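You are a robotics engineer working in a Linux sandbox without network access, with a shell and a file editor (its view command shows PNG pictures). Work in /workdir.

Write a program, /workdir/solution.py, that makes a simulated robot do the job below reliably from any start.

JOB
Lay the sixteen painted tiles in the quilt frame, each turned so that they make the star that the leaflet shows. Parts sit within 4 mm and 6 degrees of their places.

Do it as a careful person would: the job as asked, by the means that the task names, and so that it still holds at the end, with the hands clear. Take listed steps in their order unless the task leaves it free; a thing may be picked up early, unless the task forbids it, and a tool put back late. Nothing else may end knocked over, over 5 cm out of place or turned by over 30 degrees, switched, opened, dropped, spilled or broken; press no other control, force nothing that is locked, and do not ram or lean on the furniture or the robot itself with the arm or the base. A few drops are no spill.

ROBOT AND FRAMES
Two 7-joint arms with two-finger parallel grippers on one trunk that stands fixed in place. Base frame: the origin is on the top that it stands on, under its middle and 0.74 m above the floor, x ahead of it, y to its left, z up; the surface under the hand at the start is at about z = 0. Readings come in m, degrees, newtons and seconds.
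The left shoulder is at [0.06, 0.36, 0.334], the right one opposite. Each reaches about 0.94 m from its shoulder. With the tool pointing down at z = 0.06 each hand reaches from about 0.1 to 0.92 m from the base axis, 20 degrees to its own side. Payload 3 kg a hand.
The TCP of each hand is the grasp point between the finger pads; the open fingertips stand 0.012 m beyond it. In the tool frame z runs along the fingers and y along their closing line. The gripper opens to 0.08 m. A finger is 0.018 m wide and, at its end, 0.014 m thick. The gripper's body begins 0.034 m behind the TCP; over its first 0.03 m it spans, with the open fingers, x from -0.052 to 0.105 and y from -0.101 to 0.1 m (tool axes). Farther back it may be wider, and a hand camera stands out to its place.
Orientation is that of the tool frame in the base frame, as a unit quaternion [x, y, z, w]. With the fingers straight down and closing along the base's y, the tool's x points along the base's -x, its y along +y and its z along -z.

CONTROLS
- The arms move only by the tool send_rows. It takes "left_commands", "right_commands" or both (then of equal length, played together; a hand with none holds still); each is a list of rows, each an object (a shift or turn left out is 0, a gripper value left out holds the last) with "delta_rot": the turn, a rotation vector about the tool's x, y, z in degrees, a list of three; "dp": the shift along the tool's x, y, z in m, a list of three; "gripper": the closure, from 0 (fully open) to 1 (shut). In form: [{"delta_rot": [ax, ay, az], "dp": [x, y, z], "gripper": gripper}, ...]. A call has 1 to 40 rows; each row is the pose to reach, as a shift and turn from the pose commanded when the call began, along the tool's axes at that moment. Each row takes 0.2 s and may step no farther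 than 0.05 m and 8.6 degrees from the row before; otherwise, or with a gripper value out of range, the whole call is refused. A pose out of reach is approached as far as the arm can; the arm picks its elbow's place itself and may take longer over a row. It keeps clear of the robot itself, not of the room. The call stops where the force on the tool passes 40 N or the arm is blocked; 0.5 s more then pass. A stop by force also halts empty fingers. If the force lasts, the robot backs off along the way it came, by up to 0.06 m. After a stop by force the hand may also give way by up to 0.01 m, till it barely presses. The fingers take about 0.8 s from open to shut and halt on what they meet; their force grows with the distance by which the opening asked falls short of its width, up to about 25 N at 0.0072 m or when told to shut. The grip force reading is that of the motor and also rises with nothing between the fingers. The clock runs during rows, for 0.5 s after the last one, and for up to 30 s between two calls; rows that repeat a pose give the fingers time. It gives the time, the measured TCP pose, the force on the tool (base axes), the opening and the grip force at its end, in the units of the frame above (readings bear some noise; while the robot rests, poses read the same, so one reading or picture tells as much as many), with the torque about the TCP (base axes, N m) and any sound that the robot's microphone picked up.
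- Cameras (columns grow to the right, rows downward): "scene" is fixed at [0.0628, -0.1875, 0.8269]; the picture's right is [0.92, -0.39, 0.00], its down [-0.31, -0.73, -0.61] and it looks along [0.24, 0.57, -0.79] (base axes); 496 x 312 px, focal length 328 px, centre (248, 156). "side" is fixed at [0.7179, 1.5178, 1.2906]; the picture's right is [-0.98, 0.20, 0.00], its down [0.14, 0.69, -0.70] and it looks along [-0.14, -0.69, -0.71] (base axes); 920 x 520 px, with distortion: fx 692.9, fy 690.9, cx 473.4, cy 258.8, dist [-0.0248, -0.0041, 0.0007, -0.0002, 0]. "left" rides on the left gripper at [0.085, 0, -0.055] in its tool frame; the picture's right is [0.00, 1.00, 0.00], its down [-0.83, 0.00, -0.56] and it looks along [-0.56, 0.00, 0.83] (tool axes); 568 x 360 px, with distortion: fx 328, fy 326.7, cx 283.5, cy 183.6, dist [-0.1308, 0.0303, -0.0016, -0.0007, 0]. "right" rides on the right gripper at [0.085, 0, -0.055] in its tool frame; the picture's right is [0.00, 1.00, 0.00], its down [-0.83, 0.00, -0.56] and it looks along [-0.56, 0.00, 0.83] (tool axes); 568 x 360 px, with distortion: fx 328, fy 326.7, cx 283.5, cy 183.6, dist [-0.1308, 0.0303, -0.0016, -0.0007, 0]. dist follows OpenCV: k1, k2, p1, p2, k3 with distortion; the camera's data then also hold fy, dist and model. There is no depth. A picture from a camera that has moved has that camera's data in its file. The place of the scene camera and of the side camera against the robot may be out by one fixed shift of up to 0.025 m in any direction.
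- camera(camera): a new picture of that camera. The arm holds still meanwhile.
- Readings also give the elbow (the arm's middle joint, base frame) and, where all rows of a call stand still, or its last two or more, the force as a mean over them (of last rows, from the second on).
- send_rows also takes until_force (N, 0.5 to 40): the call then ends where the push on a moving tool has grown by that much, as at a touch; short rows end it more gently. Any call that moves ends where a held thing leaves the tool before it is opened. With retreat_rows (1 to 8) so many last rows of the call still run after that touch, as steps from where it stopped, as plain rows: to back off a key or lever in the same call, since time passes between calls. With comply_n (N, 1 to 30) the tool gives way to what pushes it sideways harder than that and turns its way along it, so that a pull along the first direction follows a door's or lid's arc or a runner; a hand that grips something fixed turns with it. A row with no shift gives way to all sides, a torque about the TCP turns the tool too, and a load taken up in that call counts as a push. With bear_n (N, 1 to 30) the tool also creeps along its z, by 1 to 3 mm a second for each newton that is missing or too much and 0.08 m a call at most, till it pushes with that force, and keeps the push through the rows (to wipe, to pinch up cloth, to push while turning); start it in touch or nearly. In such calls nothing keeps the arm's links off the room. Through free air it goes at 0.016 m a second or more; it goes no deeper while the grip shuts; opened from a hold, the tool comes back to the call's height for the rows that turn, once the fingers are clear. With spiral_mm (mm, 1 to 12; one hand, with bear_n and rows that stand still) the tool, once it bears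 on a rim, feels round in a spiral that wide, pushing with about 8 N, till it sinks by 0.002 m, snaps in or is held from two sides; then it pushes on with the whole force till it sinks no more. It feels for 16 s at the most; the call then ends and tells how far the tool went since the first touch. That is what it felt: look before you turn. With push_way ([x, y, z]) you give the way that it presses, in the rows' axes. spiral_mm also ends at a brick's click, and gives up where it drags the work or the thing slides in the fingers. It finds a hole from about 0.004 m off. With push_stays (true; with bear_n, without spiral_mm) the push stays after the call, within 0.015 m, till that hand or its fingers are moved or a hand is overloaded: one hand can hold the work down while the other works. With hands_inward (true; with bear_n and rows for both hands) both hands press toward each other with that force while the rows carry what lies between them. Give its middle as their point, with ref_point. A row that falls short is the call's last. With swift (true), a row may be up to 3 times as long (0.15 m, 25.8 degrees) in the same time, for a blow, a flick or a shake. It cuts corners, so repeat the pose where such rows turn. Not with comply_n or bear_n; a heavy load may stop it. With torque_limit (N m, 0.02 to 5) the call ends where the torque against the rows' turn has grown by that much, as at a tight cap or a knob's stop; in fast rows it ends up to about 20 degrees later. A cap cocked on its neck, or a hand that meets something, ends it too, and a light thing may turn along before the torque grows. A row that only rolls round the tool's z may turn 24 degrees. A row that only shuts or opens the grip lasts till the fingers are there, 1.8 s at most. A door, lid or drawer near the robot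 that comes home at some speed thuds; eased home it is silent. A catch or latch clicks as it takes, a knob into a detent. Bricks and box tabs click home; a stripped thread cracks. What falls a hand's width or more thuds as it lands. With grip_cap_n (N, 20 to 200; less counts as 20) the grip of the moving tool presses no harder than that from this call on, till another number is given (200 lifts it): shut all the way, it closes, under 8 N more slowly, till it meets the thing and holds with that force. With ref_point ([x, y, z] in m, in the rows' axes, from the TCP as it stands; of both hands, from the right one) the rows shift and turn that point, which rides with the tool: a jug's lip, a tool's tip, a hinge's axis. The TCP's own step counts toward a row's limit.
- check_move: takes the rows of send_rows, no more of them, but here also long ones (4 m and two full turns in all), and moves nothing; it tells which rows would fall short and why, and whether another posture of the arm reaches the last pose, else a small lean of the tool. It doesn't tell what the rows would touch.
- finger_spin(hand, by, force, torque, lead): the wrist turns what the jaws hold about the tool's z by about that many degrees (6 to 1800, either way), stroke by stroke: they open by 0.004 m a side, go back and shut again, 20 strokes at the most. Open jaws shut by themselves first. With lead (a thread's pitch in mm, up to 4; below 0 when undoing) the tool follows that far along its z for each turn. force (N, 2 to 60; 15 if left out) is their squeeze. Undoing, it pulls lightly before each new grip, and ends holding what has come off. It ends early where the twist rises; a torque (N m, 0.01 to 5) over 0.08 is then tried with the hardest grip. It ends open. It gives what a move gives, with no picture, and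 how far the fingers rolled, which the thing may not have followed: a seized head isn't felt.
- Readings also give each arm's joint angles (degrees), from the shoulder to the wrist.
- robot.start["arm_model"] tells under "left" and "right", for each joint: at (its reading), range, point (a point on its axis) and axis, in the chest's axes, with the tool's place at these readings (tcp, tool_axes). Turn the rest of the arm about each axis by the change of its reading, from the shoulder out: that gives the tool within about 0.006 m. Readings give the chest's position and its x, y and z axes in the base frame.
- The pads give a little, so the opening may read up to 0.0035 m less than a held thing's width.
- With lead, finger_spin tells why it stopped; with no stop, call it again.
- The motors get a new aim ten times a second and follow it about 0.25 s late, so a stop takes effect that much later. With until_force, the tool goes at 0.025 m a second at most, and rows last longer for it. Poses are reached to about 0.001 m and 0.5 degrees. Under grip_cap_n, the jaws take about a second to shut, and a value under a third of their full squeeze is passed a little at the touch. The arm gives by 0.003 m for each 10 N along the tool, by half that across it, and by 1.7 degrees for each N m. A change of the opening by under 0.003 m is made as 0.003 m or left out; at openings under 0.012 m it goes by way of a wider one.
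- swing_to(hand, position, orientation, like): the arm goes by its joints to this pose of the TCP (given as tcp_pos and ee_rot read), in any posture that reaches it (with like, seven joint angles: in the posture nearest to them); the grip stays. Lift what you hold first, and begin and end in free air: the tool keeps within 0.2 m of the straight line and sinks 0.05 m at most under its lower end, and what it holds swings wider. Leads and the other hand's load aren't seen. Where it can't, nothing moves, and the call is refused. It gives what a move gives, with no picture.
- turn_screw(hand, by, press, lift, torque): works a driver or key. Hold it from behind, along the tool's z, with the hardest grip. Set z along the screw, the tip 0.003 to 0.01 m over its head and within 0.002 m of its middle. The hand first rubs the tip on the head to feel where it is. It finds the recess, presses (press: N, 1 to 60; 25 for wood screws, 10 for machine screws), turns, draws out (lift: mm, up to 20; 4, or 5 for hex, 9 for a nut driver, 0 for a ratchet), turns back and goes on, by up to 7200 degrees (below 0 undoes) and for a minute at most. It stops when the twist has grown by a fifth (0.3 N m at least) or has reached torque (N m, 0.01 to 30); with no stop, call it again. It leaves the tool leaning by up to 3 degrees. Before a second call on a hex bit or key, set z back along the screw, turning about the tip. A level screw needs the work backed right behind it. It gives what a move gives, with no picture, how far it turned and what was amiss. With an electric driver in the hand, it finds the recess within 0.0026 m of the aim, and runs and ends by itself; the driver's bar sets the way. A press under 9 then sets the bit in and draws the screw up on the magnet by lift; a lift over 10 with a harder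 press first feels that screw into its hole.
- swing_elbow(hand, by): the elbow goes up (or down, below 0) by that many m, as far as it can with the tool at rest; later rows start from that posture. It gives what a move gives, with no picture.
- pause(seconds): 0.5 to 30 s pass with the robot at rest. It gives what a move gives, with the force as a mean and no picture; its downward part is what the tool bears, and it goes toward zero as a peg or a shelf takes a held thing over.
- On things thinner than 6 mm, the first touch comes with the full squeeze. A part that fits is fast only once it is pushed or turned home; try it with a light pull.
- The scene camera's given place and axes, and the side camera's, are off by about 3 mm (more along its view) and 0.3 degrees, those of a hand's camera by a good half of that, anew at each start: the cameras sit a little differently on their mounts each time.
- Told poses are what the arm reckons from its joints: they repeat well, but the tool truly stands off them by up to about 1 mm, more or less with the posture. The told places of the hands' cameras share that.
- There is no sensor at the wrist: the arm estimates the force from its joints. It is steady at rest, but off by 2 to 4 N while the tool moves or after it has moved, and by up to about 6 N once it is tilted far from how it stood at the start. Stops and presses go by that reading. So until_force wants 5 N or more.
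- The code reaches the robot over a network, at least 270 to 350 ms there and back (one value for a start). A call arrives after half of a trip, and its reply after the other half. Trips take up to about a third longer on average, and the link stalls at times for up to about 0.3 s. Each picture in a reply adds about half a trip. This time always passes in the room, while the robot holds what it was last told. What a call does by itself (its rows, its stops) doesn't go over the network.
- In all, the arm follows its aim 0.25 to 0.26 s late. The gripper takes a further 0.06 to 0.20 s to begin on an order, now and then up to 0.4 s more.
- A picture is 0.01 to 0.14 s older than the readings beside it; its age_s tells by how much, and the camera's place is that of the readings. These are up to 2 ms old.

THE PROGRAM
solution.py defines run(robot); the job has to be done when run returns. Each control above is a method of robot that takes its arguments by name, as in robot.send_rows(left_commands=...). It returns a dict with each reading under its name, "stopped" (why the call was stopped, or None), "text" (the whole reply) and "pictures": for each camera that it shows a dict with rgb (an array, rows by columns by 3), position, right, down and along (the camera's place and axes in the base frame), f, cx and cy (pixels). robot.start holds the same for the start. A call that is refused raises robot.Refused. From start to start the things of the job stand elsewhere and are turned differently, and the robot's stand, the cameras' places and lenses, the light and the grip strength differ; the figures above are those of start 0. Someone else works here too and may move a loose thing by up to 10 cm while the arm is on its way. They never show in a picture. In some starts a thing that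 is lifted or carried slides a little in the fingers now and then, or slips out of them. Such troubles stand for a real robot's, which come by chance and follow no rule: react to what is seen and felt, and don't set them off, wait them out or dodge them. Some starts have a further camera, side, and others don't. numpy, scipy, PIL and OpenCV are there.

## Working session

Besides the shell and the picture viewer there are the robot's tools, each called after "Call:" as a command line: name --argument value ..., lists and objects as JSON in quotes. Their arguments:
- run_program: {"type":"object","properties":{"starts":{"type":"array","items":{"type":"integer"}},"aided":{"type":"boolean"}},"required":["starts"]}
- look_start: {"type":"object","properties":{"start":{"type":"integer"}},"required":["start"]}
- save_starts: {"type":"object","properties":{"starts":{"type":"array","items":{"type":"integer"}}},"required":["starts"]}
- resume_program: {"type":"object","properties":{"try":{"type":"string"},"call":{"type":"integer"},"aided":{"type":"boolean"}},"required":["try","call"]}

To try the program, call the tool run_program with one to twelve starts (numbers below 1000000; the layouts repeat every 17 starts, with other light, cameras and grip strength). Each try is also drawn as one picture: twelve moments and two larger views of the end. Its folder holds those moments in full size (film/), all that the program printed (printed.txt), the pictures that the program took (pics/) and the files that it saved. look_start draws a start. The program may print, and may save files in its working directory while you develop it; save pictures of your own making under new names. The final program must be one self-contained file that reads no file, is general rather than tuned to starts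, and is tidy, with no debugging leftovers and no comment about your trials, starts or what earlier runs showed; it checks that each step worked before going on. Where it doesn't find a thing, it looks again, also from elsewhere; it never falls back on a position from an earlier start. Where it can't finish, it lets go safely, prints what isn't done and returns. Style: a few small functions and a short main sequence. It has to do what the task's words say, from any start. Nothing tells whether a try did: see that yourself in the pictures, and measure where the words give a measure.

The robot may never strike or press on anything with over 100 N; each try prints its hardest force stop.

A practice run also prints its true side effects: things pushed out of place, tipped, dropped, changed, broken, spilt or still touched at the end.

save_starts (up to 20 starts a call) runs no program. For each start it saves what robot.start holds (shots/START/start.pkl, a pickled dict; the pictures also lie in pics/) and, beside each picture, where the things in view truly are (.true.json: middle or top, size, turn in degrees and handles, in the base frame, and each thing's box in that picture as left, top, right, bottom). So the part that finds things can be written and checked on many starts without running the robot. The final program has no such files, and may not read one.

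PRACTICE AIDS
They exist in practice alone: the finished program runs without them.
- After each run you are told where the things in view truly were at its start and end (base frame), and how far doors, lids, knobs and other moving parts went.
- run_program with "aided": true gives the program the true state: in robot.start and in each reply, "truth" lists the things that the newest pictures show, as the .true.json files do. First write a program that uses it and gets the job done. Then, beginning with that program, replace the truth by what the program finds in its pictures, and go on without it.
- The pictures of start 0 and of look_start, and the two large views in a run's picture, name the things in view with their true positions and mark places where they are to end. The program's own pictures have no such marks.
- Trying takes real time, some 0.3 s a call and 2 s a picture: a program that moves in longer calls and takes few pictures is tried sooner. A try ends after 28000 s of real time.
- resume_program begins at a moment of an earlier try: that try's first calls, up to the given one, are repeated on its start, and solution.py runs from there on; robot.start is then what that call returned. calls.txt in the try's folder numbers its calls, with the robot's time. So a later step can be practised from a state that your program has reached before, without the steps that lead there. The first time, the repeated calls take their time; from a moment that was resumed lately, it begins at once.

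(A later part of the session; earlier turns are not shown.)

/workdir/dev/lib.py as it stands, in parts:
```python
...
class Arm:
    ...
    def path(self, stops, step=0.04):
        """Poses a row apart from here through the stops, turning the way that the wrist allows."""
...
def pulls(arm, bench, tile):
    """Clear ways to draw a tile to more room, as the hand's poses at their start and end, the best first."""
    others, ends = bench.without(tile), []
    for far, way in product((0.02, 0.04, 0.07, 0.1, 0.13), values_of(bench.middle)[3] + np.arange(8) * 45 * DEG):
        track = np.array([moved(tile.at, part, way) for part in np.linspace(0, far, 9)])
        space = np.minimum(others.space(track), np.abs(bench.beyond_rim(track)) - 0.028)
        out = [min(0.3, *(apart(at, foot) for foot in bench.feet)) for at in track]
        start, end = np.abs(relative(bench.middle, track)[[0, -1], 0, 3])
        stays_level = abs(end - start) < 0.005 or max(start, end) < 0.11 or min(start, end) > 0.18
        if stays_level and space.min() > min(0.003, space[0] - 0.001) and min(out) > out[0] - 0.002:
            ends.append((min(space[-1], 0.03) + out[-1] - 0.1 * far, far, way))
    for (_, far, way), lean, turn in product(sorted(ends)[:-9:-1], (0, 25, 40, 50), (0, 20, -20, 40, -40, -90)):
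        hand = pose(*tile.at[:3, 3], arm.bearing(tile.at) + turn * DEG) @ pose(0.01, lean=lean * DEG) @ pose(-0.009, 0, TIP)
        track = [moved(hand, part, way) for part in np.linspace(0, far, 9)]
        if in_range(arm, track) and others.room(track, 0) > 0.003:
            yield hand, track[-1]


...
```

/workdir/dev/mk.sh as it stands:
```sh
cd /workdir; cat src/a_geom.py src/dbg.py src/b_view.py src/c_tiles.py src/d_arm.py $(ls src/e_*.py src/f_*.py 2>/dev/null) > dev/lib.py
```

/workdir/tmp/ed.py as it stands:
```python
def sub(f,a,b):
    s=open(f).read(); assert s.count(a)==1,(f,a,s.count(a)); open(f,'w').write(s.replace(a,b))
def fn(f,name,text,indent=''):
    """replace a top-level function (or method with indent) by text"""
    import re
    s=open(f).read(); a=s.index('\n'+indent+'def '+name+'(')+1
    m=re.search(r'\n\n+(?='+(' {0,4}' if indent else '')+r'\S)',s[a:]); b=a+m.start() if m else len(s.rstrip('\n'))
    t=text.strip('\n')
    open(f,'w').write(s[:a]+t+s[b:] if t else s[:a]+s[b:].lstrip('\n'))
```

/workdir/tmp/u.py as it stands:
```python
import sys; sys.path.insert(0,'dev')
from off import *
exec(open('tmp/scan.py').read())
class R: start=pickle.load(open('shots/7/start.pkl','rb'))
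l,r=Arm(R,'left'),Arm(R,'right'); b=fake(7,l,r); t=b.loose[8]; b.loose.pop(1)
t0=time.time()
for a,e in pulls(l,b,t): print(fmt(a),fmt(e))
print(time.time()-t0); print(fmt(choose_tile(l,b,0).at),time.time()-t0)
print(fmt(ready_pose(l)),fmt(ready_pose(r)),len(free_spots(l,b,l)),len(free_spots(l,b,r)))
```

```bash
cd /workdir && python3 - <<'E'
import sys; sys.path.insert(0,'tmp')
from ed import *
f='src/f_job.py'
sub(f,"or max(start, end) < 0.11\n","or max(start, end) < 0.11 or min(start, end) > 0.18\n")
sub(f,"sorted(ends)[:-5:-1], (0, 25, 40, 50), (0, 20, -20, -90))","sorted(ends)[:-9:-1], (0, 25, 40, 50), (0, 20, -20, 40, -40, -90))")
E
sh dev/mk.sh; cp dev/lib.py solution.py; sed -i 's/choose_tile(l,b,1)/choose_tile(l,b,0)/' tmp/u.py; python3 tmp/u.py
```

```text
(178.6 428.4 30.7 | 68.2 -23.2 9.3) (270.5 520.3 30.7 | 68.2 -23.2 9.3)
(182.8 420.6 30.7 | -11.8 5.1 24.5) (274.7 512.5 30.7 | -11.8 5.1 24.5)
(180.0 432.0 31.0 | 68.2 -37.1 14.9) (271.9 524.0 31.0 | 68.2 -37.1 14.9)
(181.0 434.4 30.6 | 68.2 -46.4 18.6) (272.9 526.4 30.6 | 68.2 -46.4 18.6)
(178.6 428.4 30.7 | 68.2 -23.2 9.3) (249.3 499.1 30.7 | 68.2 -23.2 9.3)
(182.8 420.6 30.7 | -11.8 5.1 24.5) (253.5 491.3 30.7 | -11.8 5.1 24.5)
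(180.0 432.0 31.0 | 68.2 -37.1 14.9) (250.7 502.8 31.0 | 68.2 -37.1 14.9)
(181.0 434.4 30.6 | 68.2 -46.4 18.6) (251.7 505.2 30.6 | 68.2 -46.4 18.6)
(178.6 428.4 30.7 | 68.2 -23.2 9.3) (178.6 558.4 30.7 | 68.2 -23.2 9.3)
(182.8 420.6 30.7 | -11.8 5.1 24.5) (182.8 550.6 30.7 | -11.8 5.1 24.5)
(186.7 423.5 31.0 | 8.2 -5.7 39.6) (186.7 553.5 31.0 | 8.2 -5.7 39.6)
(180.0 432.0 31.0 | 68.2 -37.1 14.9) (180.0 562.0 31.0 | 68.2 -37.1 14.9)
(186.6 419.8 31.0 | -11.8 8.2 39.1) (186.6 549.8 31.0 | -11.8 8.2 39.1)
(189.3 423.9 30.6 | 8.2 -7.1 49.5) (189.3 553.9 30.6 | 8.2 -7.1 49.5)
(181.0 434.4 30.6 | 68.2 -46.4 18.6) (181.0 564.4 30.6 | 68.2 -46.4 18.6)
(189.1 419.2 30.6 | -11.8 10.3 48.9) (189.1 549.2 30.6 | -11.8 10.3 48.9)
(178.6 428.4 30.7 | 68.2 -23.2 9.3) (228.1 477.9 30.7 | 68.2 -23.2 9.3)
(182.8 420.6 30.7 | -11.8 5.1 24.5) (232.3 470.1 30.7 | -11.8 5.1 24.5)
(180.0 432.0 31.0 | 68.2 -37.1 14.9) (229.5 481.5 31.0 | 68.2 -37.1 14.9)
(186.6 419.8 31.0 | -11.8 8.2 39.1) (236.1 469.3 31.0 | -11.8 8.2 39.1)
(181.0 434.4 30.6 | 68.2 -46.4 18.6) (230.5 483.9 30.6 | 68.2 -46.4 18.6)
(189.1 419.2 30.6 | -11.8 10.3 48.9) (238.6 468.7 30.6 | -11.8 10.3 48.9)
(178.6 428.4 30.7 | 68.2 -23.2 9.3) (178.6 528.4 30.7 | 68.2 -23.2 9.3)
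(182.8 420.6 30.7 | -11.8 5.1 24.5) (182.8 520.6 30.7 | -11.8 5.1 24.5)
(186.7 423.5 31.0 | 8.2 -5.7 39.6) (186.7 523.5 31.0 | 8.2 -5.7 39.6)
(180.0 432.0 31.0 | 68.2 -37.1 14.9) (180.0 532.0 31.0 | 68.2 -37.1 14.9)
(186.6 419.8 31.0 | -11.8 8.2 39.1) (186.6 519.8 31.0 | -11.8 8.2 39.1)
(189.3 423.9 30.6 | 8.2 -7.1 49.5) (189.3 523.9 30.6 | 8.2 -7.1 49.5)
(181.0 434.4 30.6 | 68.2 -46.4 18.6) (181.0 534.4 30.6 | 68.2 -46.4 18.6)
(189.1 419.2 30.6 | -11.8 10.3 48.9) (189.1 519.2 30.6 | -11.8 10.3 48.9)
(178.6 428.4 30.7 | 68.2 -23.2 9.3) (178.6 498.4 30.7 | 68.2 -23.2 9.3)
(182.8 420.6 30.7 | -11.8 5.1 24.5) (182.8 490.6 30.7 | -11.8 5.1 24.5)
(186.7 423.5 31.0 | 8.2 -5.7 39.6) (186.7 493.5 31.0 | 8.2 -5.7 39.6)
(180.0 432.0 31.0 | 68.2 -37.1 14.9) (180.0 502.0 31.0 | 68.2 -37.1 14.9)
(186.6 419.8 31.0 | -11.8 8.2 39.1) (186.6 489.8 31.0 | -11.8 8.2 39.1)
(189.3 423.9 30.6 | 8.2 -7.1 49.5) (189.3 493.9 30.6 | 8.2 -7.1 49.5)
(181.0 434.4 30.6 | 68.2 -46.4 18.6) (181.0 504.4 30.6 | 68.2 -46.4 18.6)
(189.1 419.2 30.6 | -11.8 10.3 48.9) (189.1 489.2 30.6 | -11.8 10.3 48.9)
(178.6 428.4 30.7 | 68.2 -23.2 9.3) (206.9 456.7 30.7 | 68.2 -23.2 9.3)
(182.8 420.6 30.7 | -11.8 5.1 24.5) (211.1 448.9 30.7 | -11.8 5.1 24.5)
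(186.7 423.5 31.0 | 8.2 -5.7 39.6) (215.0 451.8 31.0 | 8.2 -5.7 39.6)
(180.0 432.0 31.0 | 68.2 -37.1 14.9) (208.3 460.3 31.0 | 68.2 -37.1 14.9)
(186.6 419.8 31.0 | -11.8 8.2 39.1) (214.9 448.1 31.0 | -11.8 8.2 39.1)
(181.0 434.4 30.6 | 68.2 -46.4 18.6) (209.3 462.7 30.6 | 68.2 -46.4 18.6)
(189.1 419.2 30.6 | -11.8 10.3 48.9) (217.4 447.5 30.6 | -11.8 10.3 48.9)
(178.6 428.4 30.7 | 68.2 -23.2 9.3) (178.6 468.4 30.7 | 68.2 -23.2 9.3)
(182.8 420.6 30.7 | -11.8 5.1 24.5) (182.8 460.6 30.7 | -11.8 5.1 24.5)
(186.7 423.5 31.0 | 8.2 -5.7 39.6) (186.7 463.5 31.0 | 8.2 -5.7 39.6)
(180.0 432.0 31.0 | 68.2 -37.1 14.9) (180.0 472.0 31.0 | 68.2 -37.1 14.9)
(186.6 419.8 31.0 | -11.8 8.2 39.1) (186.6 459.8 31.0 | -11.8 8.2 39.1)
(189.3 423.9 30.6 | 8.2 -7.1 49.5) (189.3 463.9 30.6 | 8.2 -7.1 49.5)
(181.0 434.4 30.6 | 68.2 -46.4 18.6) (181.0 474.4 30.6 | 68.2 -46.4 18.6)
(189.1 419.2 30.6 | -11.8 10.3 48.9) (189.1 459.2 30.6 | -11.8 10.3 48.9)
0.3129749298095703
(510.0 463.0 24.0 | -99.0 0.0 0.0) 1.565631628036499
(438.6 326.8 350.0 | -45.0 0.0 0.0) (302.4 77.2 350.0 | 90.0 0.0 0.0) 22 0
```

Call:
run_program --starts '[0,1,2,3,4,5,6,7,8,9,11,12]' --aided true

```text
start 0: the program ran to its end; ended at 1521 s after 947 calls; force stops 0; side effects: none; picture: runs/011_start0/film.png
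truly, at the start (base frame, m): quilt tile middle [0.639, 0.378, 0.016], turned 84.0 degrees; quilt tile middle [0.109, 0.208, 0.016], turned 12.0 degrees; quilt tile middle [0.228, 0.016, 0.016], turned 20.0 degrees; quilt tile middle [0.152, 0.091, 0.016], turned 38.0 degrees; quilt tile middle [0.584, 0.464, 0.016], turned 148.0 degrees; quilt tile middle [0.328, 0.238, 0.016], turned -63.0 degrees; quilt tile middle [0.573, 0.592, 0.016], turned -101.0 degrees; quilt tile middle [0.756, 0.445, 0.016], turned 149.0 degrees; quilt tile middle [0.179, 0.162, 0.016], turned 61.0 degrees; quilt tile middle [0.612, 0.534, 0.016], turned 158.0 degrees; quilt tile middle [0.337, 0.012, 0.014], turned 172.0 degrees; quilt tile middle [0.385, 0.502, 0.015], turned -151.0 degrees; quilt tile middle [0.419, 0.141, 0.016], turned -59.0 degrees; quilt tile middle [0.674, 0.589, 0.016], turned 173.0 degrees; quilt tile middle [0.591, 0.686, 0.016], turned -25.0 degrees; quilt tile middle [0.283, 0.378, 0.016], turned -50.0 degrees
truly, at the end (base frame, m): quilt tile middle [0.442, 0.252, 0.028], turned 134.0 degrees; quilt tile middle [0.109, 0.208, 0.016], turned 12.0 degrees; quilt tile middle [0.384, 0.308, 0.028], turned 44.0 degrees; quilt tile middle [0.441, 0.422, 0.028], turned 132.0 degrees; quilt tile middle [0.499, 0.309, 0.028], turned 45.0 degrees; quilt tile middle [0.471, 0.337, 0.028], turned 45.0 degrees; quilt tile middle [0.441, 0.364, 0.028], turned 134.0 degrees; quilt tile middle [0.499, 0.366, 0.028], turned -135.0 degrees; quilt tile middle [0.179, 0.162, 0.016], turned 61.0 degrees; quilt tile middle [0.442, 0.309, 0.028], turned -45.0 degrees; quilt tile middle [0.412, 0.337, 0.028], turned -136.0 degrees; quilt tile middle [0.471, 0.281, 0.028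], turned 135.0 degrees; quilt tile middle [0.527, 0.337, 0.028], turned -45.0 degrees; quilt tile middle [0.471, 0.394, 0.028], turned 134.0 degrees; quilt tile middle [0.413, 0.28, 0.028], turned -45.0 degrees; quilt tile middle [0.525, 0.506, 0.016], turned 90.0 degrees
Looking again, as the fingers did not get hold of a tile.
Looking again, as the left arm was stopped: stopped in row 12 (left hand): the held thing left the tool; the commanded pose is now the measured one.
Looking again, as a tile could not be lined up with its place.
Looking again, as a tile did not go down beside its neighbours.
Looking again, as a tile did not go down beside its neighbours.
Looking again, as a tile did not go down beside its neighbours.
Looking again, as a tile did not go down beside its neighbours.
Looking again, as a tile did not go down beside its neighbours.
Looking again, as a tile did not go down beside its neighbours.
Looking again, as a tile did not go down beside its neighbours.
Looking again, as a tile did not go down beside its neighbours.
Looking again, as a tile did not go down beside its neighbours.
Looking again, as a tile did not go down beside its neighbours.
Looking again, as a tile did not go down beside its neighbours.
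Not done: places [13, 14, 15, 16] of the star are not filled.

start 1: the program ran to its end; ended at 1359 s after 862 calls; force stops 0; side effects: none; picture: runs/011_start1/film.png
truly, at the start (base frame, m): quilt tile middle [0.595, 0.269, 0.016], turned -133.0 degrees; quilt tile middle [0.211, 0.218, 0.016], turned -132.0 degrees; quilt tile middle [0.232, -0.079, 0.016], turned 144.0 degrees; quilt tile middle [0.249, 0.047, 0.016], turned -175.0 degrees; quilt tile middle [0.651, 0.303, 0.016], turned 9.0 degrees; quilt tile middle [0.289, 0.115, 0.016], turned 49.0 degrees; quilt tile middle [0.536, 0.598, 0.013], turned 103.0 degrees; quilt tile middle [0.634, 0.436, 0.016], turned 100.0 degrees; quilt tile middle [0.112, 0.03, 0.016], turned 174.0 degrees; quilt tile middle [0.612, 0.367, 0.016], turned 60.0 degrees; quilt tile middle [0.18, -0.037, 0.016], turned 31.0 degrees; quilt tile middle [0.573, 0.52, 0.016], turned -8.0 degrees; quilt tile middle [0.33, 0.004, 0.016], turned 143.0 degrees; quilt tile middle [0.712, 0.401, 0.016], turned -144.0 degrees; quilt tile middle [0.252, 0.388, 0.008], turned -159.0 degrees; quilt tile middle [0.13, 0.165, 0.016], turned -158.0 degrees
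truly, at the end (base frame, m): quilt tile middle [0.406, 0.316, 0.028], turned -136.0 degrees; quilt tile middle [0.211, 0.218, 0.016], turned -132.0 degrees; quilt tile middle [0.435, 0.288, 0.028], turned 134.0 degrees; quilt tile middle [0.493, 0.23, 0.028], turned -135.0 degrees; quilt tile middle [0.377, 0.174, 0.028], turned -45.0 degrees; quilt tile middle [0.435, 0.23, 0.028], turned 44.0 degrees; quilt tile middle [0.375, 0.232, 0.028], turned -136.0 degrees; quilt tile middle [0.464, 0.202, 0.028], turned 45.0 degrees; quilt tile middle [0.348, 0.202, 0.028], turned 44.0 degrees; quilt tile middle [0.407, 0.202, 0.028], turned -45.0 degrees; quilt tile middle [0.406, 0.259, 0.028], turned 134.0 degrees; quilt tile middle [0.464, 0.259, 0.028], turned -136.0 degrees; quilt tile middle [0.407, 0.145, 0.028], turned 135.0 degrees; quilt tile middle [0.436, 0.174, 0.028], turned 135.0 degrees; quilt tile middle [0.252, 0.388, 0.008], turned -159.0 degrees; quilt tile middle [0.492, 0.4, 0.016], turned 90.0 degrees
Looking again, as a tile did not go down into the frame.
Looking again, as a tile did not go down beside its neighbours.
Looking again, as a tile did not go down beside its neighbours.
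Looking again, as a tile did not go down beside its neighbours.
Looking again, as a tile did not go down beside its neighbours.
Looking again, as a tile did not go down beside its neighbours.
Looking again, as a tile did not go down beside its neighbours.
Looking again, as a tile did not go down beside its neighbours.
Looking again, as a tile did not go down beside its neighbours.
Looking again, as a tile did not go down beside its neighbours.
Looking again, as a tile did not go down beside its neighbours.
Looking again, as a tile did not go down beside its neighbours.
Not done: places [13, 14, 15, 16] of the star are not filled.

start 2: the program ran to its end; ended at 1226 s after 745 calls; force stops 0; side effects: none; picture: runs/011_start2/film.png
truly, at the start (base frame, m): quilt tile middle [0.75, 0.476, 0.016], turned 105.0 degrees; quilt tile middle [0.22, 0.272, 0.013], turned -139.0 degrees; quilt tile middle [0.415, 0.145, 0.016], turned -155.0 degrees; quilt tile middle [0.375, 0.089, 0.016], turned 12.0 degrees; quilt tile middle [0.663, 0.489, 0.016], turned -135.0 degrees; quilt tile middle [0.441, 0.272, 0.016], turned 121.0 degrees; quilt tile middle [0.628, 0.674, 0.015], turned -23.0 degrees; quilt tile middle [0.878, 0.507, 0.016], turned 27.0 degrees; quilt tile middle [0.336, 0.4, 0.013], turned 162.0 degrees; quilt tile middle [0.791, 0.659, 0.016], turned 39.0 degrees; quilt tile middle [0.286, 0.135, 0.016], turned -157.0 degrees; quilt tile middle [0.704, 0.749, 0.015], turned -153.0 degrees; quilt tile middle [0.52, 0.167, 0.016], turned 42.0 degrees; quilt tile middle [0.827, 0.582, 0.016], turned 8.0 degrees; quilt tile middle [0.489, 0.554, 0.013], turned 111.0 degrees; quilt tile middle [0.237, 0.376, 0.008], turned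 98.0 degrees
truly, at the end (base frame, m): quilt tile middle [0.548, 0.288, 0.028], turned 134.0 degrees; quilt tile middle [0.219, 0.272, 0.013], turned -138.0 degrees; quilt tile middle [0.605, 0.401, 0.028], turned -135.0 degrees; quilt tile middle [0.546, 0.458, 0.028], turned 42.0 degrees; quilt tile middle [0.576, 0.316, 0.028], turned 134.0 degrees; quilt tile middle [0.577, 0.373, 0.028], turned 45.0 degrees; quilt tile middle [0.547, 0.344, 0.028], turned -46.0 degrees; quilt tile middle [0.878, 0.507, 0.016], turned 27.0 degrees; quilt tile middle [0.576, 0.43, 0.028], turned 134.0 degrees; quilt tile middle [0.546, 0.4, 0.028], turned 134.0 degrees; quilt tile middle [0.517, 0.372, 0.028], turned -136.0 degrees; quilt tile middle [0.488, 0.345, 0.028], turned 45.0 degrees; quilt tile middle [0.633, 0.373, 0.028], turned 45.0 degrees; quilt tile middle [0.519, 0.315, 0.028], turned -45.0 degrees; quilt tile middle [0.605, 0.344, 0.028], turned 45.0 degrees; quilt tile middle [0.36, 0.272, 0.016], turned 142.0 degrees
Looking again, as the right camera's views of the frame do not agree.
Looking again, as a teal tile could not be drawn out.
Looking again, as a teal tile could not be drawn out.
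Looking again, as a teal tile could not be drawn out.
Not done: places [13, 14, 15, 16] of the star are not filled.

start 3: the program ran to its end; ended at 1619 s after 1046 calls; force stops 0; side effects: none; picture: runs/011_start3/film.png
truly, at the start (base frame, m): quilt tile middle [0.597, 0.297, 0.016], turned 156.0 degrees; quilt tile middle [0.186, 0.234, 0.014], turned -62.0 degrees; quilt tile middle [0.148, -0.048, 0.016], turned 104.0 degrees; quilt tile middle [0.213, 0.086, 0.016], turned 96.0 degrees; quilt tile middle [0.522, 0.348, 0.016], turned -135.0 degrees; quilt tile middle [0.272, 0.121, 0.016], turned 39.0 degrees; quilt tile middle [0.573, 0.539, 0.016], turned 133.0 degrees; quilt tile middle [0.721, 0.431, 0.016], turned 21.0 degrees; quilt tile middle [0.108, 0.083, 0.016], turned 48.0 degrees; quilt tile middle [0.663, 0.324, 0.016], turned -110.0 degrees; quilt tile middle [0.321, -0.071, 0.015], turned -120.0 degrees; quilt tile middle [0.4, 0.452, 0.014], turned -2.0 degrees; quilt tile middle [0.319, 0.039, 0.016], turned -117.0 degrees; quilt tile middle [0.68, 0.501, 0.015], turned 9.0 degrees; quilt tile middle [0.339, 0.583, 0.008], turned -72.0 degrees; quilt tile middle [0.06, 0.194, 0.008], turned -1.0 degrees
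truly, at the end (base frame, m): quilt tile middle [0.493, 0.231, 0.028], turned 135.0 degrees; quilt tile middle [0.185, 0.235, 0.014], turned -60.0 degrees; quilt tile middle [0.434, 0.286, 0.028], turned 135.0 degrees; quilt tile middle [0.407, 0.316, 0.028], turned 136.0 degrees; quilt tile middle [0.436, 0.174, 0.028], turned 135.0 degrees; quilt tile middle [0.436, 0.231, 0.028], turned 44.0 degrees; quilt tile middle [0.404, 0.259, 0.028], turned 135.0 degrees; quilt tile middle [0.347, 0.203, 0.028], turned 45.0 degrees; quilt tile middle [0.138, 0.048, 0.016], turned 3.0 degrees; quilt tile middle [0.407, 0.202, 0.028], turned -45.0 degrees; quilt tile middle [0.378, 0.229, 0.028], turned -135.0 degrees; quilt tile middle [0.464, 0.203, 0.028], turned 44.0 degrees; quilt tile middle [0.406, 0.144, 0.028], turned -135.0 degrees; quilt tile middle [0.378, 0.174, 0.028], turned -48.0 degrees; quilt tile middle [0.464, 0.259, 0.028], turned -135.0 degrees; quilt tile middle [0.492, 0.4, 0.016], turned 180.0 degrees
Looking again, as the fingers did not get hold of a tile.
Looking again, as a tile did not come up.
Looking again, as a tile did not go down beside its neighbours.
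Looking again, as a tile did not go down beside its neighbours.
Looking again, as a tile did not go down beside its neighbours.
Looking again, as a tile did not go down beside its neighbours.
Looking again, as a tile did not go down beside its neighbours.
Looking again, as a tile did not go down beside its neighbours.
Looking again, as a tile did not go down beside its neighbours.
Looking again, as a tile did not go down beside its neighbours.
Looking again, as a tile did not go down beside its neighbours.
Looking again, as a tile did not go down beside its neighbours.
Looking again, as a tile did not go down beside its neighbours.
Not done: places [13, 14, 15, 16] of the star are not filled.

start 4: the program ran to its end; ended at 1424 s after 923 calls; force stops 0; side effects: none; picture: runs/011_start4/film.png
truly, at the start (base frame, m): quilt tile middle [0.651, 0.29, 0.016], turned 38.0 degrees; quilt tile middle [0.124, 0.076, 0.016], turned 28.0 degrees; quilt tile middle [0.182, -0.094, 0.014], turned -131.0 degrees; quilt tile middle [0.233, 0.059, 0.016], turned -41.0 degrees; quilt tile middle [0.535, 0.349, 0.016], turned -29.0 degrees; quilt tile middle [0.289, 0.115, 0.016], turned 49.0 degrees; quilt tile middle [0.566, 0.491, 0.016], turned 175.0 degrees; quilt tile middle [0.665, 0.365, 0.016], turned 68.0 degrees; quilt tile middle [0.087, 0.167, 0.008], turned 36.0 degrees; quilt tile middle [0.577, 0.403, 0.016], turned 43.0 degrees; quilt tile middle [0.25, -0.018, 0.016], turned 75.0 degrees; quilt tile middle [0.454, 0.404, 0.016], turned 84.0 degrees; quilt tile middle [0.33, 0.027, 0.016], turned -12.0 degrees; quilt tile middle [0.66, 0.48, 0.016], turned -91.0 degrees; quilt tile middle [0.334, 0.423, 0.008], turned -124.0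 degrees; quilt tile middle [0.163, 0.223, 0.013], turned 97.0 degrees
truly, at the end (base frame, m): quilt tile middle [0.407, 0.146, 0.028], turned 45.0 degrees; quilt tile middle [0.436, 0.289, 0.028], turned 135.0 degrees; quilt tile middle [0.181, -0.095, 0.014], turned -132.0 degrees; quilt tile middle [0.493, 0.232, 0.028], turned 45.0 degrees; quilt tile middle [0.465, 0.261, 0.028], turned -135.0 degrees; quilt tile middle [0.437, 0.232, 0.028], turned 45.0 degrees; quilt tile middle [0.38, 0.232, 0.028], turned -135.0 degrees; quilt tile middle [0.436, 0.175, 0.028], turned 135.0 degrees; quilt tile middle [0.087, 0.167, 0.008], turned 36.0 degrees; quilt tile middle [0.408, 0.204, 0.028], turned -45.0 degrees; quilt tile middle [0.408, 0.261, 0.028], turned 135.0 degrees; quilt tile middle [0.465, 0.203, 0.028], turned 45.0 degrees; quilt tile middle [0.407, 0.319, 0.028], turned -45.0 degrees; quilt tile middle [0.379, 0.174, 0.028], turned -45.0 degrees; quilt tile middle [0.351, 0.204, 0.028], turned 45.0 degrees; quilt tile middle [0.489, 0.401, 0.016], turned -180.0 degrees
Looking again, as a red tile is no longer where it was.
Looking again, as a tile did not go down beside its neighbours.
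Looking again, as a tile did not go down beside its neighbours.
Looking again, as a tile did not go down beside its neighbours.
Looking again, as a tile did not go down beside its neighbours.
Looking again, as a tile did not go down beside its neighbours.
Looking again, as a tile did not go down beside its neighbours.
Looking again, as a tile did not go down beside its neighbours.
Looking again, as a tile did not go down beside its neighbours.
Looking again, as a tile did not go down beside its neighbours.
Looking again, as a tile did not go down beside its neighbours.
Looking again, as a tile did not go down beside its neighbours.
Looking again, as a tile did not go down beside its neighbours.
Looking again, as a tile did not go down beside its neighbours.
Not done: places [13, 14, 15, 16] of the star are not filled.

start 5: the program ran to its end; ended at 1400 s after 920 calls; force stops 0; side effects: none; picture: runs/011_start5/film.png
truly, at the start (base frame, m): quilt tile middle [0.701, 0.343, 0.016], turned 129.0 degrees; quilt tile middle [0.115, 0.16, 0.015], turned -86.0 degrees; quilt tile middle [0.38, 0.007, 0.016], turned 161.0 degrees; quilt tile middle [0.313, 0.057, 0.016], turned 51.0 degrees; quilt tile middle [0.578, 0.438, 0.016], turned -55.0 degrees; quilt tile middle [0.394, 0.182, 0.016], turned -132.0 degrees; quilt tile middle [0.672, 0.6, 0.016], turned 23.0 degrees; quilt tile middle [0.802, 0.44, 0.016], turned 122.0 degrees; quilt tile middle [0.218, 0.249, 0.016], turned -143.0 degrees; quilt tile middle [0.661, 0.445, 0.016], turned 161.0 degrees; quilt tile middle [0.196, 0.07, 0.016], turned 35.0 degrees; quilt tile middle [0.502, 0.548, 0.015], turned 124.0 degrees; quilt tile middle [0.426, 0.127, 0.016], turned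 -63.0 degrees; quilt tile middle [0.752, 0.504, 0.016], turned 23.0 degrees; quilt tile middle [0.627, 0.687, 0.013], turned -155.0 degrees; quilt tile middle [0.279, 0.393, 0.008], turned 60.0 degrees
truly, at the end (base frame, m): quilt tile middle [0.479, 0.217, 0.028], turned 135.0 degrees; quilt tile middle [0.115, 0.161, 0.015], turned -86.0 degrees; quilt tile middle [0.421, 0.272, 0.028], turned 45.0 degrees; quilt tile middle [0.478, 0.389, 0.028], turned 136.0 degrees; quilt tile middle [0.508, 0.246, 0.028], turned 135.0 degrees; quilt tile middle [0.507, 0.303, 0.028], turned 46.0 degrees; quilt tile middle [0.449, 0.301, 0.028], turned -135.0 degrees; quilt tile middle [0.45, 0.245, 0.028], turned -45.0 degrees; quilt tile middle [0.219, 0.249, 0.016], turned -143.0 degrees; quilt tile middle [0.479, 0.274, 0.028], turned -45.0 degrees; quilt tile middle [0.476, 0.331, 0.028], turned 135.0 degrees; quilt tile middle [0.536, 0.275, 0.028], turned 45.0 degrees; quilt tile middle [0.564, 0.303, 0.028], turned -45.0 degrees; quilt tile middle [0.535, 0.332, 0.028], turned -134.0 degrees; quilt tile middle [0.506, 0.36, 0.028], turned 135.0 degrees; quilt tile middle [0.561, 0.472, 0.016], turned -179.0 degrees
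Looking again, as a blue tile is no longer where it was.
Looking again, as a tile did not go down beside its neighbours.
Looking again, as a tile did not go down beside its neighbours.
Looking again, as a tile did not go down beside its neighbours.
Looking again, as a tile did not go down beside its neighbours.
Looking again, as a tile did not go down beside its neighbours.
Looking again, as a tile did not go down beside its neighbours.
Looking again, as a tile did not go down beside its neighbours.
Looking again, as a tile did not go down beside its neighbours.
Looking again, as a tile did not go down beside its neighbours.
Looking again, as a tile did not go down beside its neighbours.
Looking again, as a tile did not go down beside its neighbours.
Looking again, as a tile did not go down beside its neighbours.
Looking again, as a tile did not go down beside its neighbours.
Not done: places [13, 14, 15, 16] of the star are not filled.

start 6: the program ran to its end; ended at 1630 s after 1080 calls; force stops 0; side effects: none; picture: runs/011_start6/film.png
truly, at the start (base frame, m): quilt tile middle [0.58, 0.27, 0.016], turned 157.0 degrees; quilt tile middle [0.274, 0.33, 0.013], turned 145.0 degrees; quilt tile middle [0.288, -0.055, 0.016], turned 94.0 degrees; quilt tile middle [0.211, 0.107, 0.016], turned -42.0 degrees; quilt tile middle [0.522, 0.348, 0.016], turned -135.0 degrees; quilt tile middle [0.288, 0.115, 0.016], turned 49.0 degrees; quilt tile middle [0.612, 0.583, 0.013], turned 66.0 degrees; quilt tile middle [0.702, 0.353, 0.016], turned -103.0 degrees; quilt tile middle [0.106, 0.15, 0.015], turned 115.0 degrees; quilt tile middle [0.6, 0.392, 0.016], turned 54.0 degrees; quilt tile middle [0.165, -0.012, 0.016], turned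 -46.0 degrees; quilt tile middle [0.237, 0.268, 0.016], turned 45.0 degrees; quilt tile middle [0.351, 0.031, 0.016], turned -53.0 degrees; quilt tile middle [0.675, 0.486, 0.016], turned -98.0 degrees; quilt tile middle [0.464, 0.406, 0.016], turned 39.0 degrees; quilt tile middle [0.112, 0.024, 0.016], turned -105.0 degrees
truly, at the end (base frame, m): quilt tile middle [0.495, 0.234, 0.028], turned 135.0 degrees; quilt tile middle [0.351, 0.204, 0.028], turned 45.0 degrees; quilt tile middle [0.436, 0.29, 0.028], turned 136.0 degrees; quilt tile middle [0.408, 0.32, 0.028], turned 46.0 degrees; quilt tile middle [0.439, 0.177, 0.028], turned 135.0 degrees; quilt tile middle [0.438, 0.234, 0.028], turned 46.0 degrees; quilt tile middle [0.408, 0.261, 0.028], turned 134.0 degrees; quilt tile middle [0.382, 0.176, 0.028], turned -45.0 degrees; quilt tile middle [0.105, 0.152, 0.015], turned 117.0 degrees; quilt tile middle [0.41, 0.205, 0.028], turned -45.0 degrees; quilt tile middle [0.38, 0.232, 0.028], turned -135.0 degrees; quilt tile middle [0.31, 0.078, 0.016], turned -44.0 degrees; quilt tile middle [0.41, 0.148, 0.028], turned -45.0 degrees; quilt tile middle [0.466, 0.263, 0.028], turned -135.0 degrees; quilt tile middle [0.467, 0.206, 0.028], turned 46.0 degrees; quilt tile middle [0.49, 0.403, 0.016], turned 90.0 degrees
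Looking again, as a tile did not come up.
Looking again, as a tile did not go down beside its neighbours.
Looking again, as a tile did not go down beside its neighbours.
Looking again, as a tile did not go down beside its neighbours.
Looking again, as a tile did not go down beside its neighbours.
Looking again, as a tile did not go down beside its neighbours.
Looking again, as a tile did not go down beside its neighbours.
Looking again, as a tile did not go down beside its neighbours.
Looking again, as a tile did not go down beside its neighbours.
Looking again, as a tile did not go down beside its neighbours.
Looking again, as a tile did not go down beside its neighbours.
Looking again, as a tile did not go down beside its neighbours.
Looking again, as a tile did not go down beside its neighbours.
Looking again, as a tile did not go down beside its neighbours.
Not done: places [13, 14, 15, 16] of the star are not filled.

start 7: the program ran to its end; ended at 1382 s after 984 calls; force stops 1, the hardest at 40 N; side effects: none; picture: runs/011_start7/film.png
truly, at the start (base frame, m): quilt tile middle [0.602, 0.426, 0.016], turned 149.0 degrees; quilt tile middle [0.245, 0.541, 0.008], turned -139.0 degrees; quilt tile middle [0.321, 0.07, 0.015], turned -30.0 degrees; quilt tile middle [0.267, 0.115, 0.016], turned -129.0 degrees; quilt tile middle [0.51, 0.463, 0.016], turned -99.0 degrees; quilt tile middle [0.281, 0.229, 0.016], turned -30.0 degrees; quilt tile middle [0.534, 0.736, 0.013], turned -147.0 degrees; quilt tile middle [0.659, 0.682, 0.013], turned -173.0 degrees; quilt tile middle [0.176, 0.422, 0.008], turned -29.0 degrees; quilt tile middle [0.728, 0.54, 0.016], turned -3.0 degrees; quilt tile middle [0.207, 0.189, 0.016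], turned 46.0 degrees; quilt tile middle [0.427, 0.625, 0.013], turned -159.0 degrees; quilt tile middle [0.344, 0.132, 0.016], turned 57.0 degrees; quilt tile middle [0.605, 0.639, 0.016], turned 72.0 degrees; quilt tile middle [0.493, 0.559, 0.016], turned -48.0 degrees; quilt tile middle [0.183, 0.268, 0.016], turned -53.0 degrees
truly, at the end (base frame, m): quilt tile middle [0.492, 0.373, 0.028], turned 135.0 degrees; quilt tile middle [0.379, 0.43, 0.028], turned -45.0 degrees; quilt tile middle [0.378, 0.315, 0.028], turned -45.0 degrees; quilt tile middle [0.407, 0.458, 0.028], turned -45.0 degrees; quilt tile middle [0.464, 0.344, 0.028], turned 45.0 degrees; quilt tile middle [0.407, 0.344, 0.028], turned -45.0 degrees; quilt tile middle [0.407, 0.401, 0.028], turned 135.0 degrees; quilt tile middle [0.349, 0.343, 0.028], turned 45.0 degrees; quilt tile middle [0.35, 0.401, 0.028], turned -135.0 degrees; quilt tile middle [0.435, 0.373, 0.028], turned 45.0 degrees; quilt tile middle [0.379, 0.372, 0.028], turned -135.0 degrees; quilt tile middle [0.435, 0.316, 0.028], turned 135.0 degrees; quilt tile middle [0.406, 0.286, 0.028], turned 45.0 degrees; quilt tile middle [0.435, 0.429, 0.028], turned 135.0 degrees; quilt tile middle [0.464, 0.401, 0.028], turned -135.0 degrees; quilt tile middle [0.321, 0.374, 0.028], turned -45.0 degrees
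Looking again, as a tile did not go down into the frame.
Looking again, as a tile did not go down beside its neighbours.
Looking again, as a red tile could not be drawn out.
Looking again, as a tile did not come up.
The star is laid.

start 8: the program ran to its end; ended at 1303 s after 870 calls; force stops 0; side effects: none; picture: runs/011_start8/film.png
truly, at the start (base frame, m): quilt tile middle [0.667, 0.405, 0.016], turned 136.0 degrees; quilt tile middle [0.194, 0.28, 0.008], turned 139.0 degrees; quilt tile middle [0.267, -0.006, 0.016], turned -145.0 degrees; quilt tile middle [0.39, 0.018, 0.016], turned 167.0 degrees; quilt tile middle [0.561, 0.407, 0.016], turned -34.0 degrees; quilt tile middle [0.345, 0.208, 0.016], turned 91.0 degrees; quilt tile middle [0.539, 0.526, 0.016], turned -160.0 degrees; quilt tile middle [0.757, 0.469, 0.016], turned -114.0 degrees; quilt tile middle [0.354, 0.406, 0.014], turned 117.0 degrees; quilt tile middle [0.648, 0.474, 0.016], turned 43.0 degrees; quilt tile middle [0.299, 0.134, 0.016], turned 58.0 degrees; quilt tile middle [0.523, 0.664, 0.008], turned 38.0 degrees; quilt tile middle [0.433, 0.121, 0.016], turned 73.0 degrees; quilt tile middle [0.713, 0.569, 0.016], turned -131.0 degrees; quilt tile middle [0.433, 0.487, 0.014], turned 9.0 degrees; quilt tile middle [0.185, 0.17, 0.016], turned 139.0 degrees
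truly, at the end (base frame, m): quilt tile middle [0.563, 0.302, 0.028], turned 135.0 degrees; quilt tile middle [0.194, 0.28, 0.008], turned 139.0 degrees; quilt tile middle [0.267, -0.006, 0.016], turned -145.0 degrees; quilt tile middle [0.478, 0.387, 0.028], turned 135.0 degrees; quilt tile middle [0.534, 0.274, 0.028], turned 45.0 degrees; quilt tile middle [0.506, 0.302, 0.028], turned 45.0 degrees; quilt tile middle [0.477, 0.33, 0.028], turned 135.0 degrees; quilt tile middle [0.534, 0.33, 0.028], turned -135.0 degrees; quilt tile middle [0.506, 0.245, 0.028], turned 135.0 degrees; quilt tile middle [0.448, 0.303, 0.028], turned -135.0 degrees; quilt tile middle [0.478, 0.273, 0.028], turned -45.0 degrees; quilt tile middle [0.42, 0.275, 0.028], turned 45.0 degrees; quilt tile middle [0.477, 0.217, 0.028], turned 45.0 degrees; quilt tile middle [0.506, 0.359, 0.028], turned 135.0 degrees; quilt tile middle [0.449, 0.245, 0.028], turned -45.0 degrees; quilt tile middle [0.559, 0.472, 0.016], turned -90.0 degrees
Looking again, as a tile did not go down beside its neighbours.
Looking again, as a tile did not go down beside its neighbours.
Looking again, as a tile did not go down beside its neighbours.
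Looking again, as a tile did not go down beside its neighbours.
Looking again, as a tile did not go down beside its neighbours.
Looking again, as a tile did not go down beside its neighbours.
Looking again, as a tile did not go down beside its neighbours.
Looking again, as a tile did not go down beside its neighbours.
Looking again, as a tile did not go down beside its neighbours.
Looking again, as a tile did not go down beside its neighbours.
Looking again, as a tile did not go down beside its neighbours.
Looking again, as a tile did not go down beside its neighbours.
Looking again, as a tile did not go down beside its neighbours.
Not done: places [13, 14, 15, 16] of the star are not filled.

start 9: the program ran to its end; ended at 1926 s after 1297 calls; force stops 0; side effects: none; picture: runs/011_start9/film.png
truly, at the start (base frame, m): quilt tile middle [0.61, 0.264, 0.016], turned 21.0 degrees; quilt tile middle [0.231, 0.173, 0.016], turned -43.0 degrees; quilt tile middle [0.269, -0.074, 0.016], turned 71.0 degrees; quilt tile middle [0.233, 0.059, 0.016], turned -41.0 degrees; quilt tile middle [0.5, 0.353, 0.016], turned -41.0 degrees; quilt tile middle [0.288, 0.136, 0.016], turned -128.0 degrees; quilt tile middle [0.409, 0.445, 0.016], turned 69.0 degrees; quilt tile middle [0.657, 0.312, 0.016], turned -102.0 degrees; quilt tile middle [0.151, 0.207, 0.013], turned -54.0 degrees; quilt tile middle [0.564, 0.416, 0.016], turned 7.0 degrees; quilt tile middle [0.111, 0.015, 0.016], turned -171.0 degrees; quilt tile middle [0.575, 0.545, 0.016], turned -176.0 degrees; quilt tile middle [0.546, 0.313, 0.016], turned -63.0 degrees; quilt tile middle [0.674, 0.524, 0.013], turned 91.0 degrees; quilt tile middle [0.272, 0.32, 0.014], turned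 113.0 degrees; quilt tile middle [0.222, 0.267, 0.015], turned 122.0 degrees
truly, at the end (base frame, m): quilt tile middle [0.404, 0.145, 0.028], turned 45.0 degrees; quilt tile middle [0.349, 0.204, 0.028], turned 45.0 degrees; quilt tile middle [0.434, 0.174, 0.028], turned 135.0 degrees; quilt tile middle [0.233, 0.059, 0.016], turned -41.0 degrees; quilt tile middle [0.463, 0.203, 0.028], turned 44.0 degrees; quilt tile middle [0.405, 0.202, 0.028], turned -45.0 degrees; quilt tile middle [0.435, 0.231, 0.028], turned 44.0 degrees; quilt tile middle [0.376, 0.174, 0.028], turned -45.0 degrees; quilt tile middle [0.151, 0.208, 0.013], turned -52.0 degrees; quilt tile middle [0.406, 0.26, 0.028], turned 135.0 degrees; quilt tile middle [0.378, 0.232, 0.028], turned -135.0 degrees; quilt tile middle [0.464, 0.259, 0.028], turned -135.0 degrees; quilt tile middle [0.492, 0.231, 0.028], turned -45.0 degrees; quilt tile middle [0.435, 0.288, 0.028], turned 135.0 degrees; quilt tile middle [0.504, 0.36, 0.016], turned 180.0 degrees; quilt tile middle [0.221, 0.268, 0.014], turned 125.0 degrees
Looking again, as a blue tile is no longer where it was.
Looking again, as a tile did not go down beside its neighbours.
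Looking again, as a tile did not go down beside its neighbours.
Looking again, as a tile did not go down beside its neighbours.
Looking again, as a tile did not go down beside its neighbours.
Looking again, as a tile did not go down beside its neighbours.
Looking again, as a tile did not go down beside its neighbours.
Looking again, as a tile did not go down beside its neighbours.
Looking again, as a tile did not go down beside its neighbours.
Looking again, as a tile did not go down beside its neighbours.
Looking again, as a tile did not go down beside its neighbours.
Looking again, as a tile did not go down beside its neighbours.
Looking again, as a tile did not go down beside its neighbours.
Looking again, as a tile did not go down beside its neighbours.
Looking again, as a tile did not go down beside its neighbours.
Looking again, as a tile did not go down beside its neighbours.
Looking again, as a tile did not go down beside its neighbours.
Looking again, as a tile did not go down beside its neighbours.
Looking again, as a tile did not go down beside its neighbours.
Looking again, as a tile did not go down beside its neighbours.
Looking again, as a tile did not go down beside its neighbours.
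Looking again, as a tile did not go down beside its neighbours.
Looking again, as a tile did not go down beside its neighbours.
Looking again, as a tile did not go down beside its neighbours.
Not done: places [9, 13, 14, 15, 16] of the star are not filled.

start 11: the program ran to its end; ended at 1389 s after 916 calls; force stops 0; side effects: none; picture: runs/011_start11/film.png
truly, at the start (base frame, m): quilt tile middle [0.544, 0.325, 0.016], turned 135.0 degrees; quilt tile middle [0.239, 0.435, 0.008], turned -138.0 degrees; quilt tile middle [0.14, -0.048, 0.015], turned 75.0 degrees; quilt tile middle [0.144, 0.05, 0.016], turned 159.0 degrees; quilt tile middle [0.497, 0.387, 0.016], turned 96.0 degrees; quilt tile middle [0.283, 0.093, 0.016], turned -137.0 degrees; quilt tile middle [0.513, 0.584, 0.016], turned 158.0 degrees; quilt tile middle [0.658, 0.35, 0.016], turned 91.0 degrees; quilt tile middle [0.129, 0.204, 0.016], turned -147.0 degrees; quilt tile middle [0.68, 0.432, 0.016], turned -67.0 degrees; quilt tile middle [0.235, -0.016, 0.016], turned -80.0 degrees; quilt tile middle [0.374, 0.478, 0.016], turned -116.0 degrees; quilt tile middle [0.52, 0.224, 0.016], turned 135.0 degrees; quilt tile middle [0.57, 0.504, 0.016], turned 68.0 degrees; quilt tile middle [0.478, 0.481, 0.016], turned 162.0 degrees; quilt tile middle [0.161, 0.267, 0.016], turned 107.0 degrees
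truly, at the end (base frame, m): quilt tile middle [0.456, 0.267, 0.028], turned 135.0 degrees; quilt tile middle [0.239, 0.435, 0.008], turned -138.0 degrees; quilt tile middle [0.311, 0.241, 0.028], turned 46.0 degrees; quilt tile middle [0.37, 0.182, 0.028], turned -135.0 degrees; quilt tile middle [0.428, 0.239, 0.028], turned 45.0 degrees; quilt tile middle [0.371, 0.296, 0.028], turned 135.0 degrees; quilt tile middle [0.4, 0.268, 0.028], turned 45.0 degrees; quilt tile middle [0.4, 0.324, 0.028], turned 135.0 degrees; quilt tile middle [0.342, 0.269, 0.028], turned -135.0 degrees; quilt tile middle [0.371, 0.24, 0.028], turned -46.0 degrees; quilt tile middle [0.428, 0.296, 0.028], turned -135.0 degrees; quilt tile middle [0.372, 0.353, 0.028], turned 135.0 degrees; quilt tile middle [0.341, 0.21, 0.028], turned -45.0 degrees; quilt tile middle [0.399, 0.211, 0.028], turned 135.0 degrees; quilt tile middle [0.456, 0.433, 0.016], turned -180.0 degrees; quilt frame middle [0.37, 0.267, 0.019], turned -135.0 degrees
Looking again, as a red tile is no longer where it was.
Looking again, as a teal tile could not be drawn out.
Looking again, as a tile did not go down beside its neighbours.
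Looking again, as a tile did not go down beside its neighbours.
Looking again, as a tile did not go down beside its neighbours.
Looking again, as a tile did not go down beside its neighbours.
Looking again, as a tile did not go down beside its neighbours.
Looking again, as a tile did not go down beside its neighbours.
Looking again, as a tile did not go down beside its neighbours.
Looking again, as a tile did not go down beside its neighbours.
Looking again, as a tile did not go down beside its neighbours.
Looking again, as a tile did not go down beside its neighbours.
Looking again, as a tile did not go down beside its neighbours.
Not done: places [13, 14, 15, 16] of the star are not filled.

start 12: the program ran to its end; ended at 1024 s after 655 calls; force stops 0; side effects: none; picture: runs/011_start12/film.png
truly, at the start (base frame, m): quilt tile middle [0.387, 0.191, 0.016], turned 115.0 degrees; quilt tile middle [0.404, 0.432, 0.016], turned 175.0 degrees; quilt tile middle [0.35, 0.036, 0.016], turned 180.0 degrees; quilt tile middle [0.205, 0.016, 0.013], turned -143.0 degrees; quilt tile middle [0.617, 0.477, 0.016], turned 53.0 degrees; quilt tile middle [0.329, 0.152, 0.016], turned -132.0 degrees; quilt tile middle [0.53, 0.592, 0.013], turned -91.0 degrees; quilt tile middle [0.771, 0.364, 0.013], turned 169.0 degrees; quilt tile middle [0.257, 0.397, 0.008], turned 51.0 degrees; quilt tile middle [0.724, 0.57, 0.016], turned 138.0 degrees; quilt tile middle [0.281, 0.007, 0.016], turned 118.0 degrees; quilt tile middle [0.654, 0.592, 0.016], turned -163.0 degrees; quilt tile middle [0.417, 0.127, 0.016], turned 130.0 degrees; quilt tile middle [0.759, 0.508, 0.016], turned 8.0 degrees; quilt tile middle [0.471, 0.53, 0.013], turned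 -115.0 degrees; quilt tile middle [0.17, 0.218, 0.014], turned -139.0 degrees
truly, at the end (base frame, m): quilt tile middle [0.477, 0.216, 0.028], turned -135.0 degrees; quilt tile middle [0.534, 0.273, 0.028], turned 45.0 degrees; quilt tile middle [0.534, 0.33, 0.028], turned -135.0 degrees; quilt tile middle [0.476, 0.386, 0.028], turned -135.0 degrees; quilt tile middle [0.448, 0.244, 0.028], turned -45.0 degrees; quilt tile middle [0.505, 0.301, 0.028], turned 45.0 degrees; quilt tile middle [0.477, 0.272, 0.028], turned -45.0 degrees; quilt tile middle [0.448, 0.357, 0.028], turned -45.0 degrees; quilt tile middle [0.419, 0.328, 0.028], turned -135.0 degrees; quilt tile middle [0.448, 0.3, 0.028], turned -135.0 degrees; quilt tile middle [0.476, 0.329, 0.028], turned 135.0 degrees; quilt tile middle [0.506, 0.358, 0.028], turned 135.0 degrees; quilt tile middle [0.563, 0.302, 0.028], turned 135.0 degrees; quilt tile middle [0.42, 0.272, 0.028], turned 45.0 degrees; quilt tile middle [0.505, 0.244, 0.028], turned 135.0 degrees; quilt tile middle [0.389, 0.302, 0.028], turned -45.0 degrees
Looking again, as a red tile is no longer where it was.
The star is laid.
```

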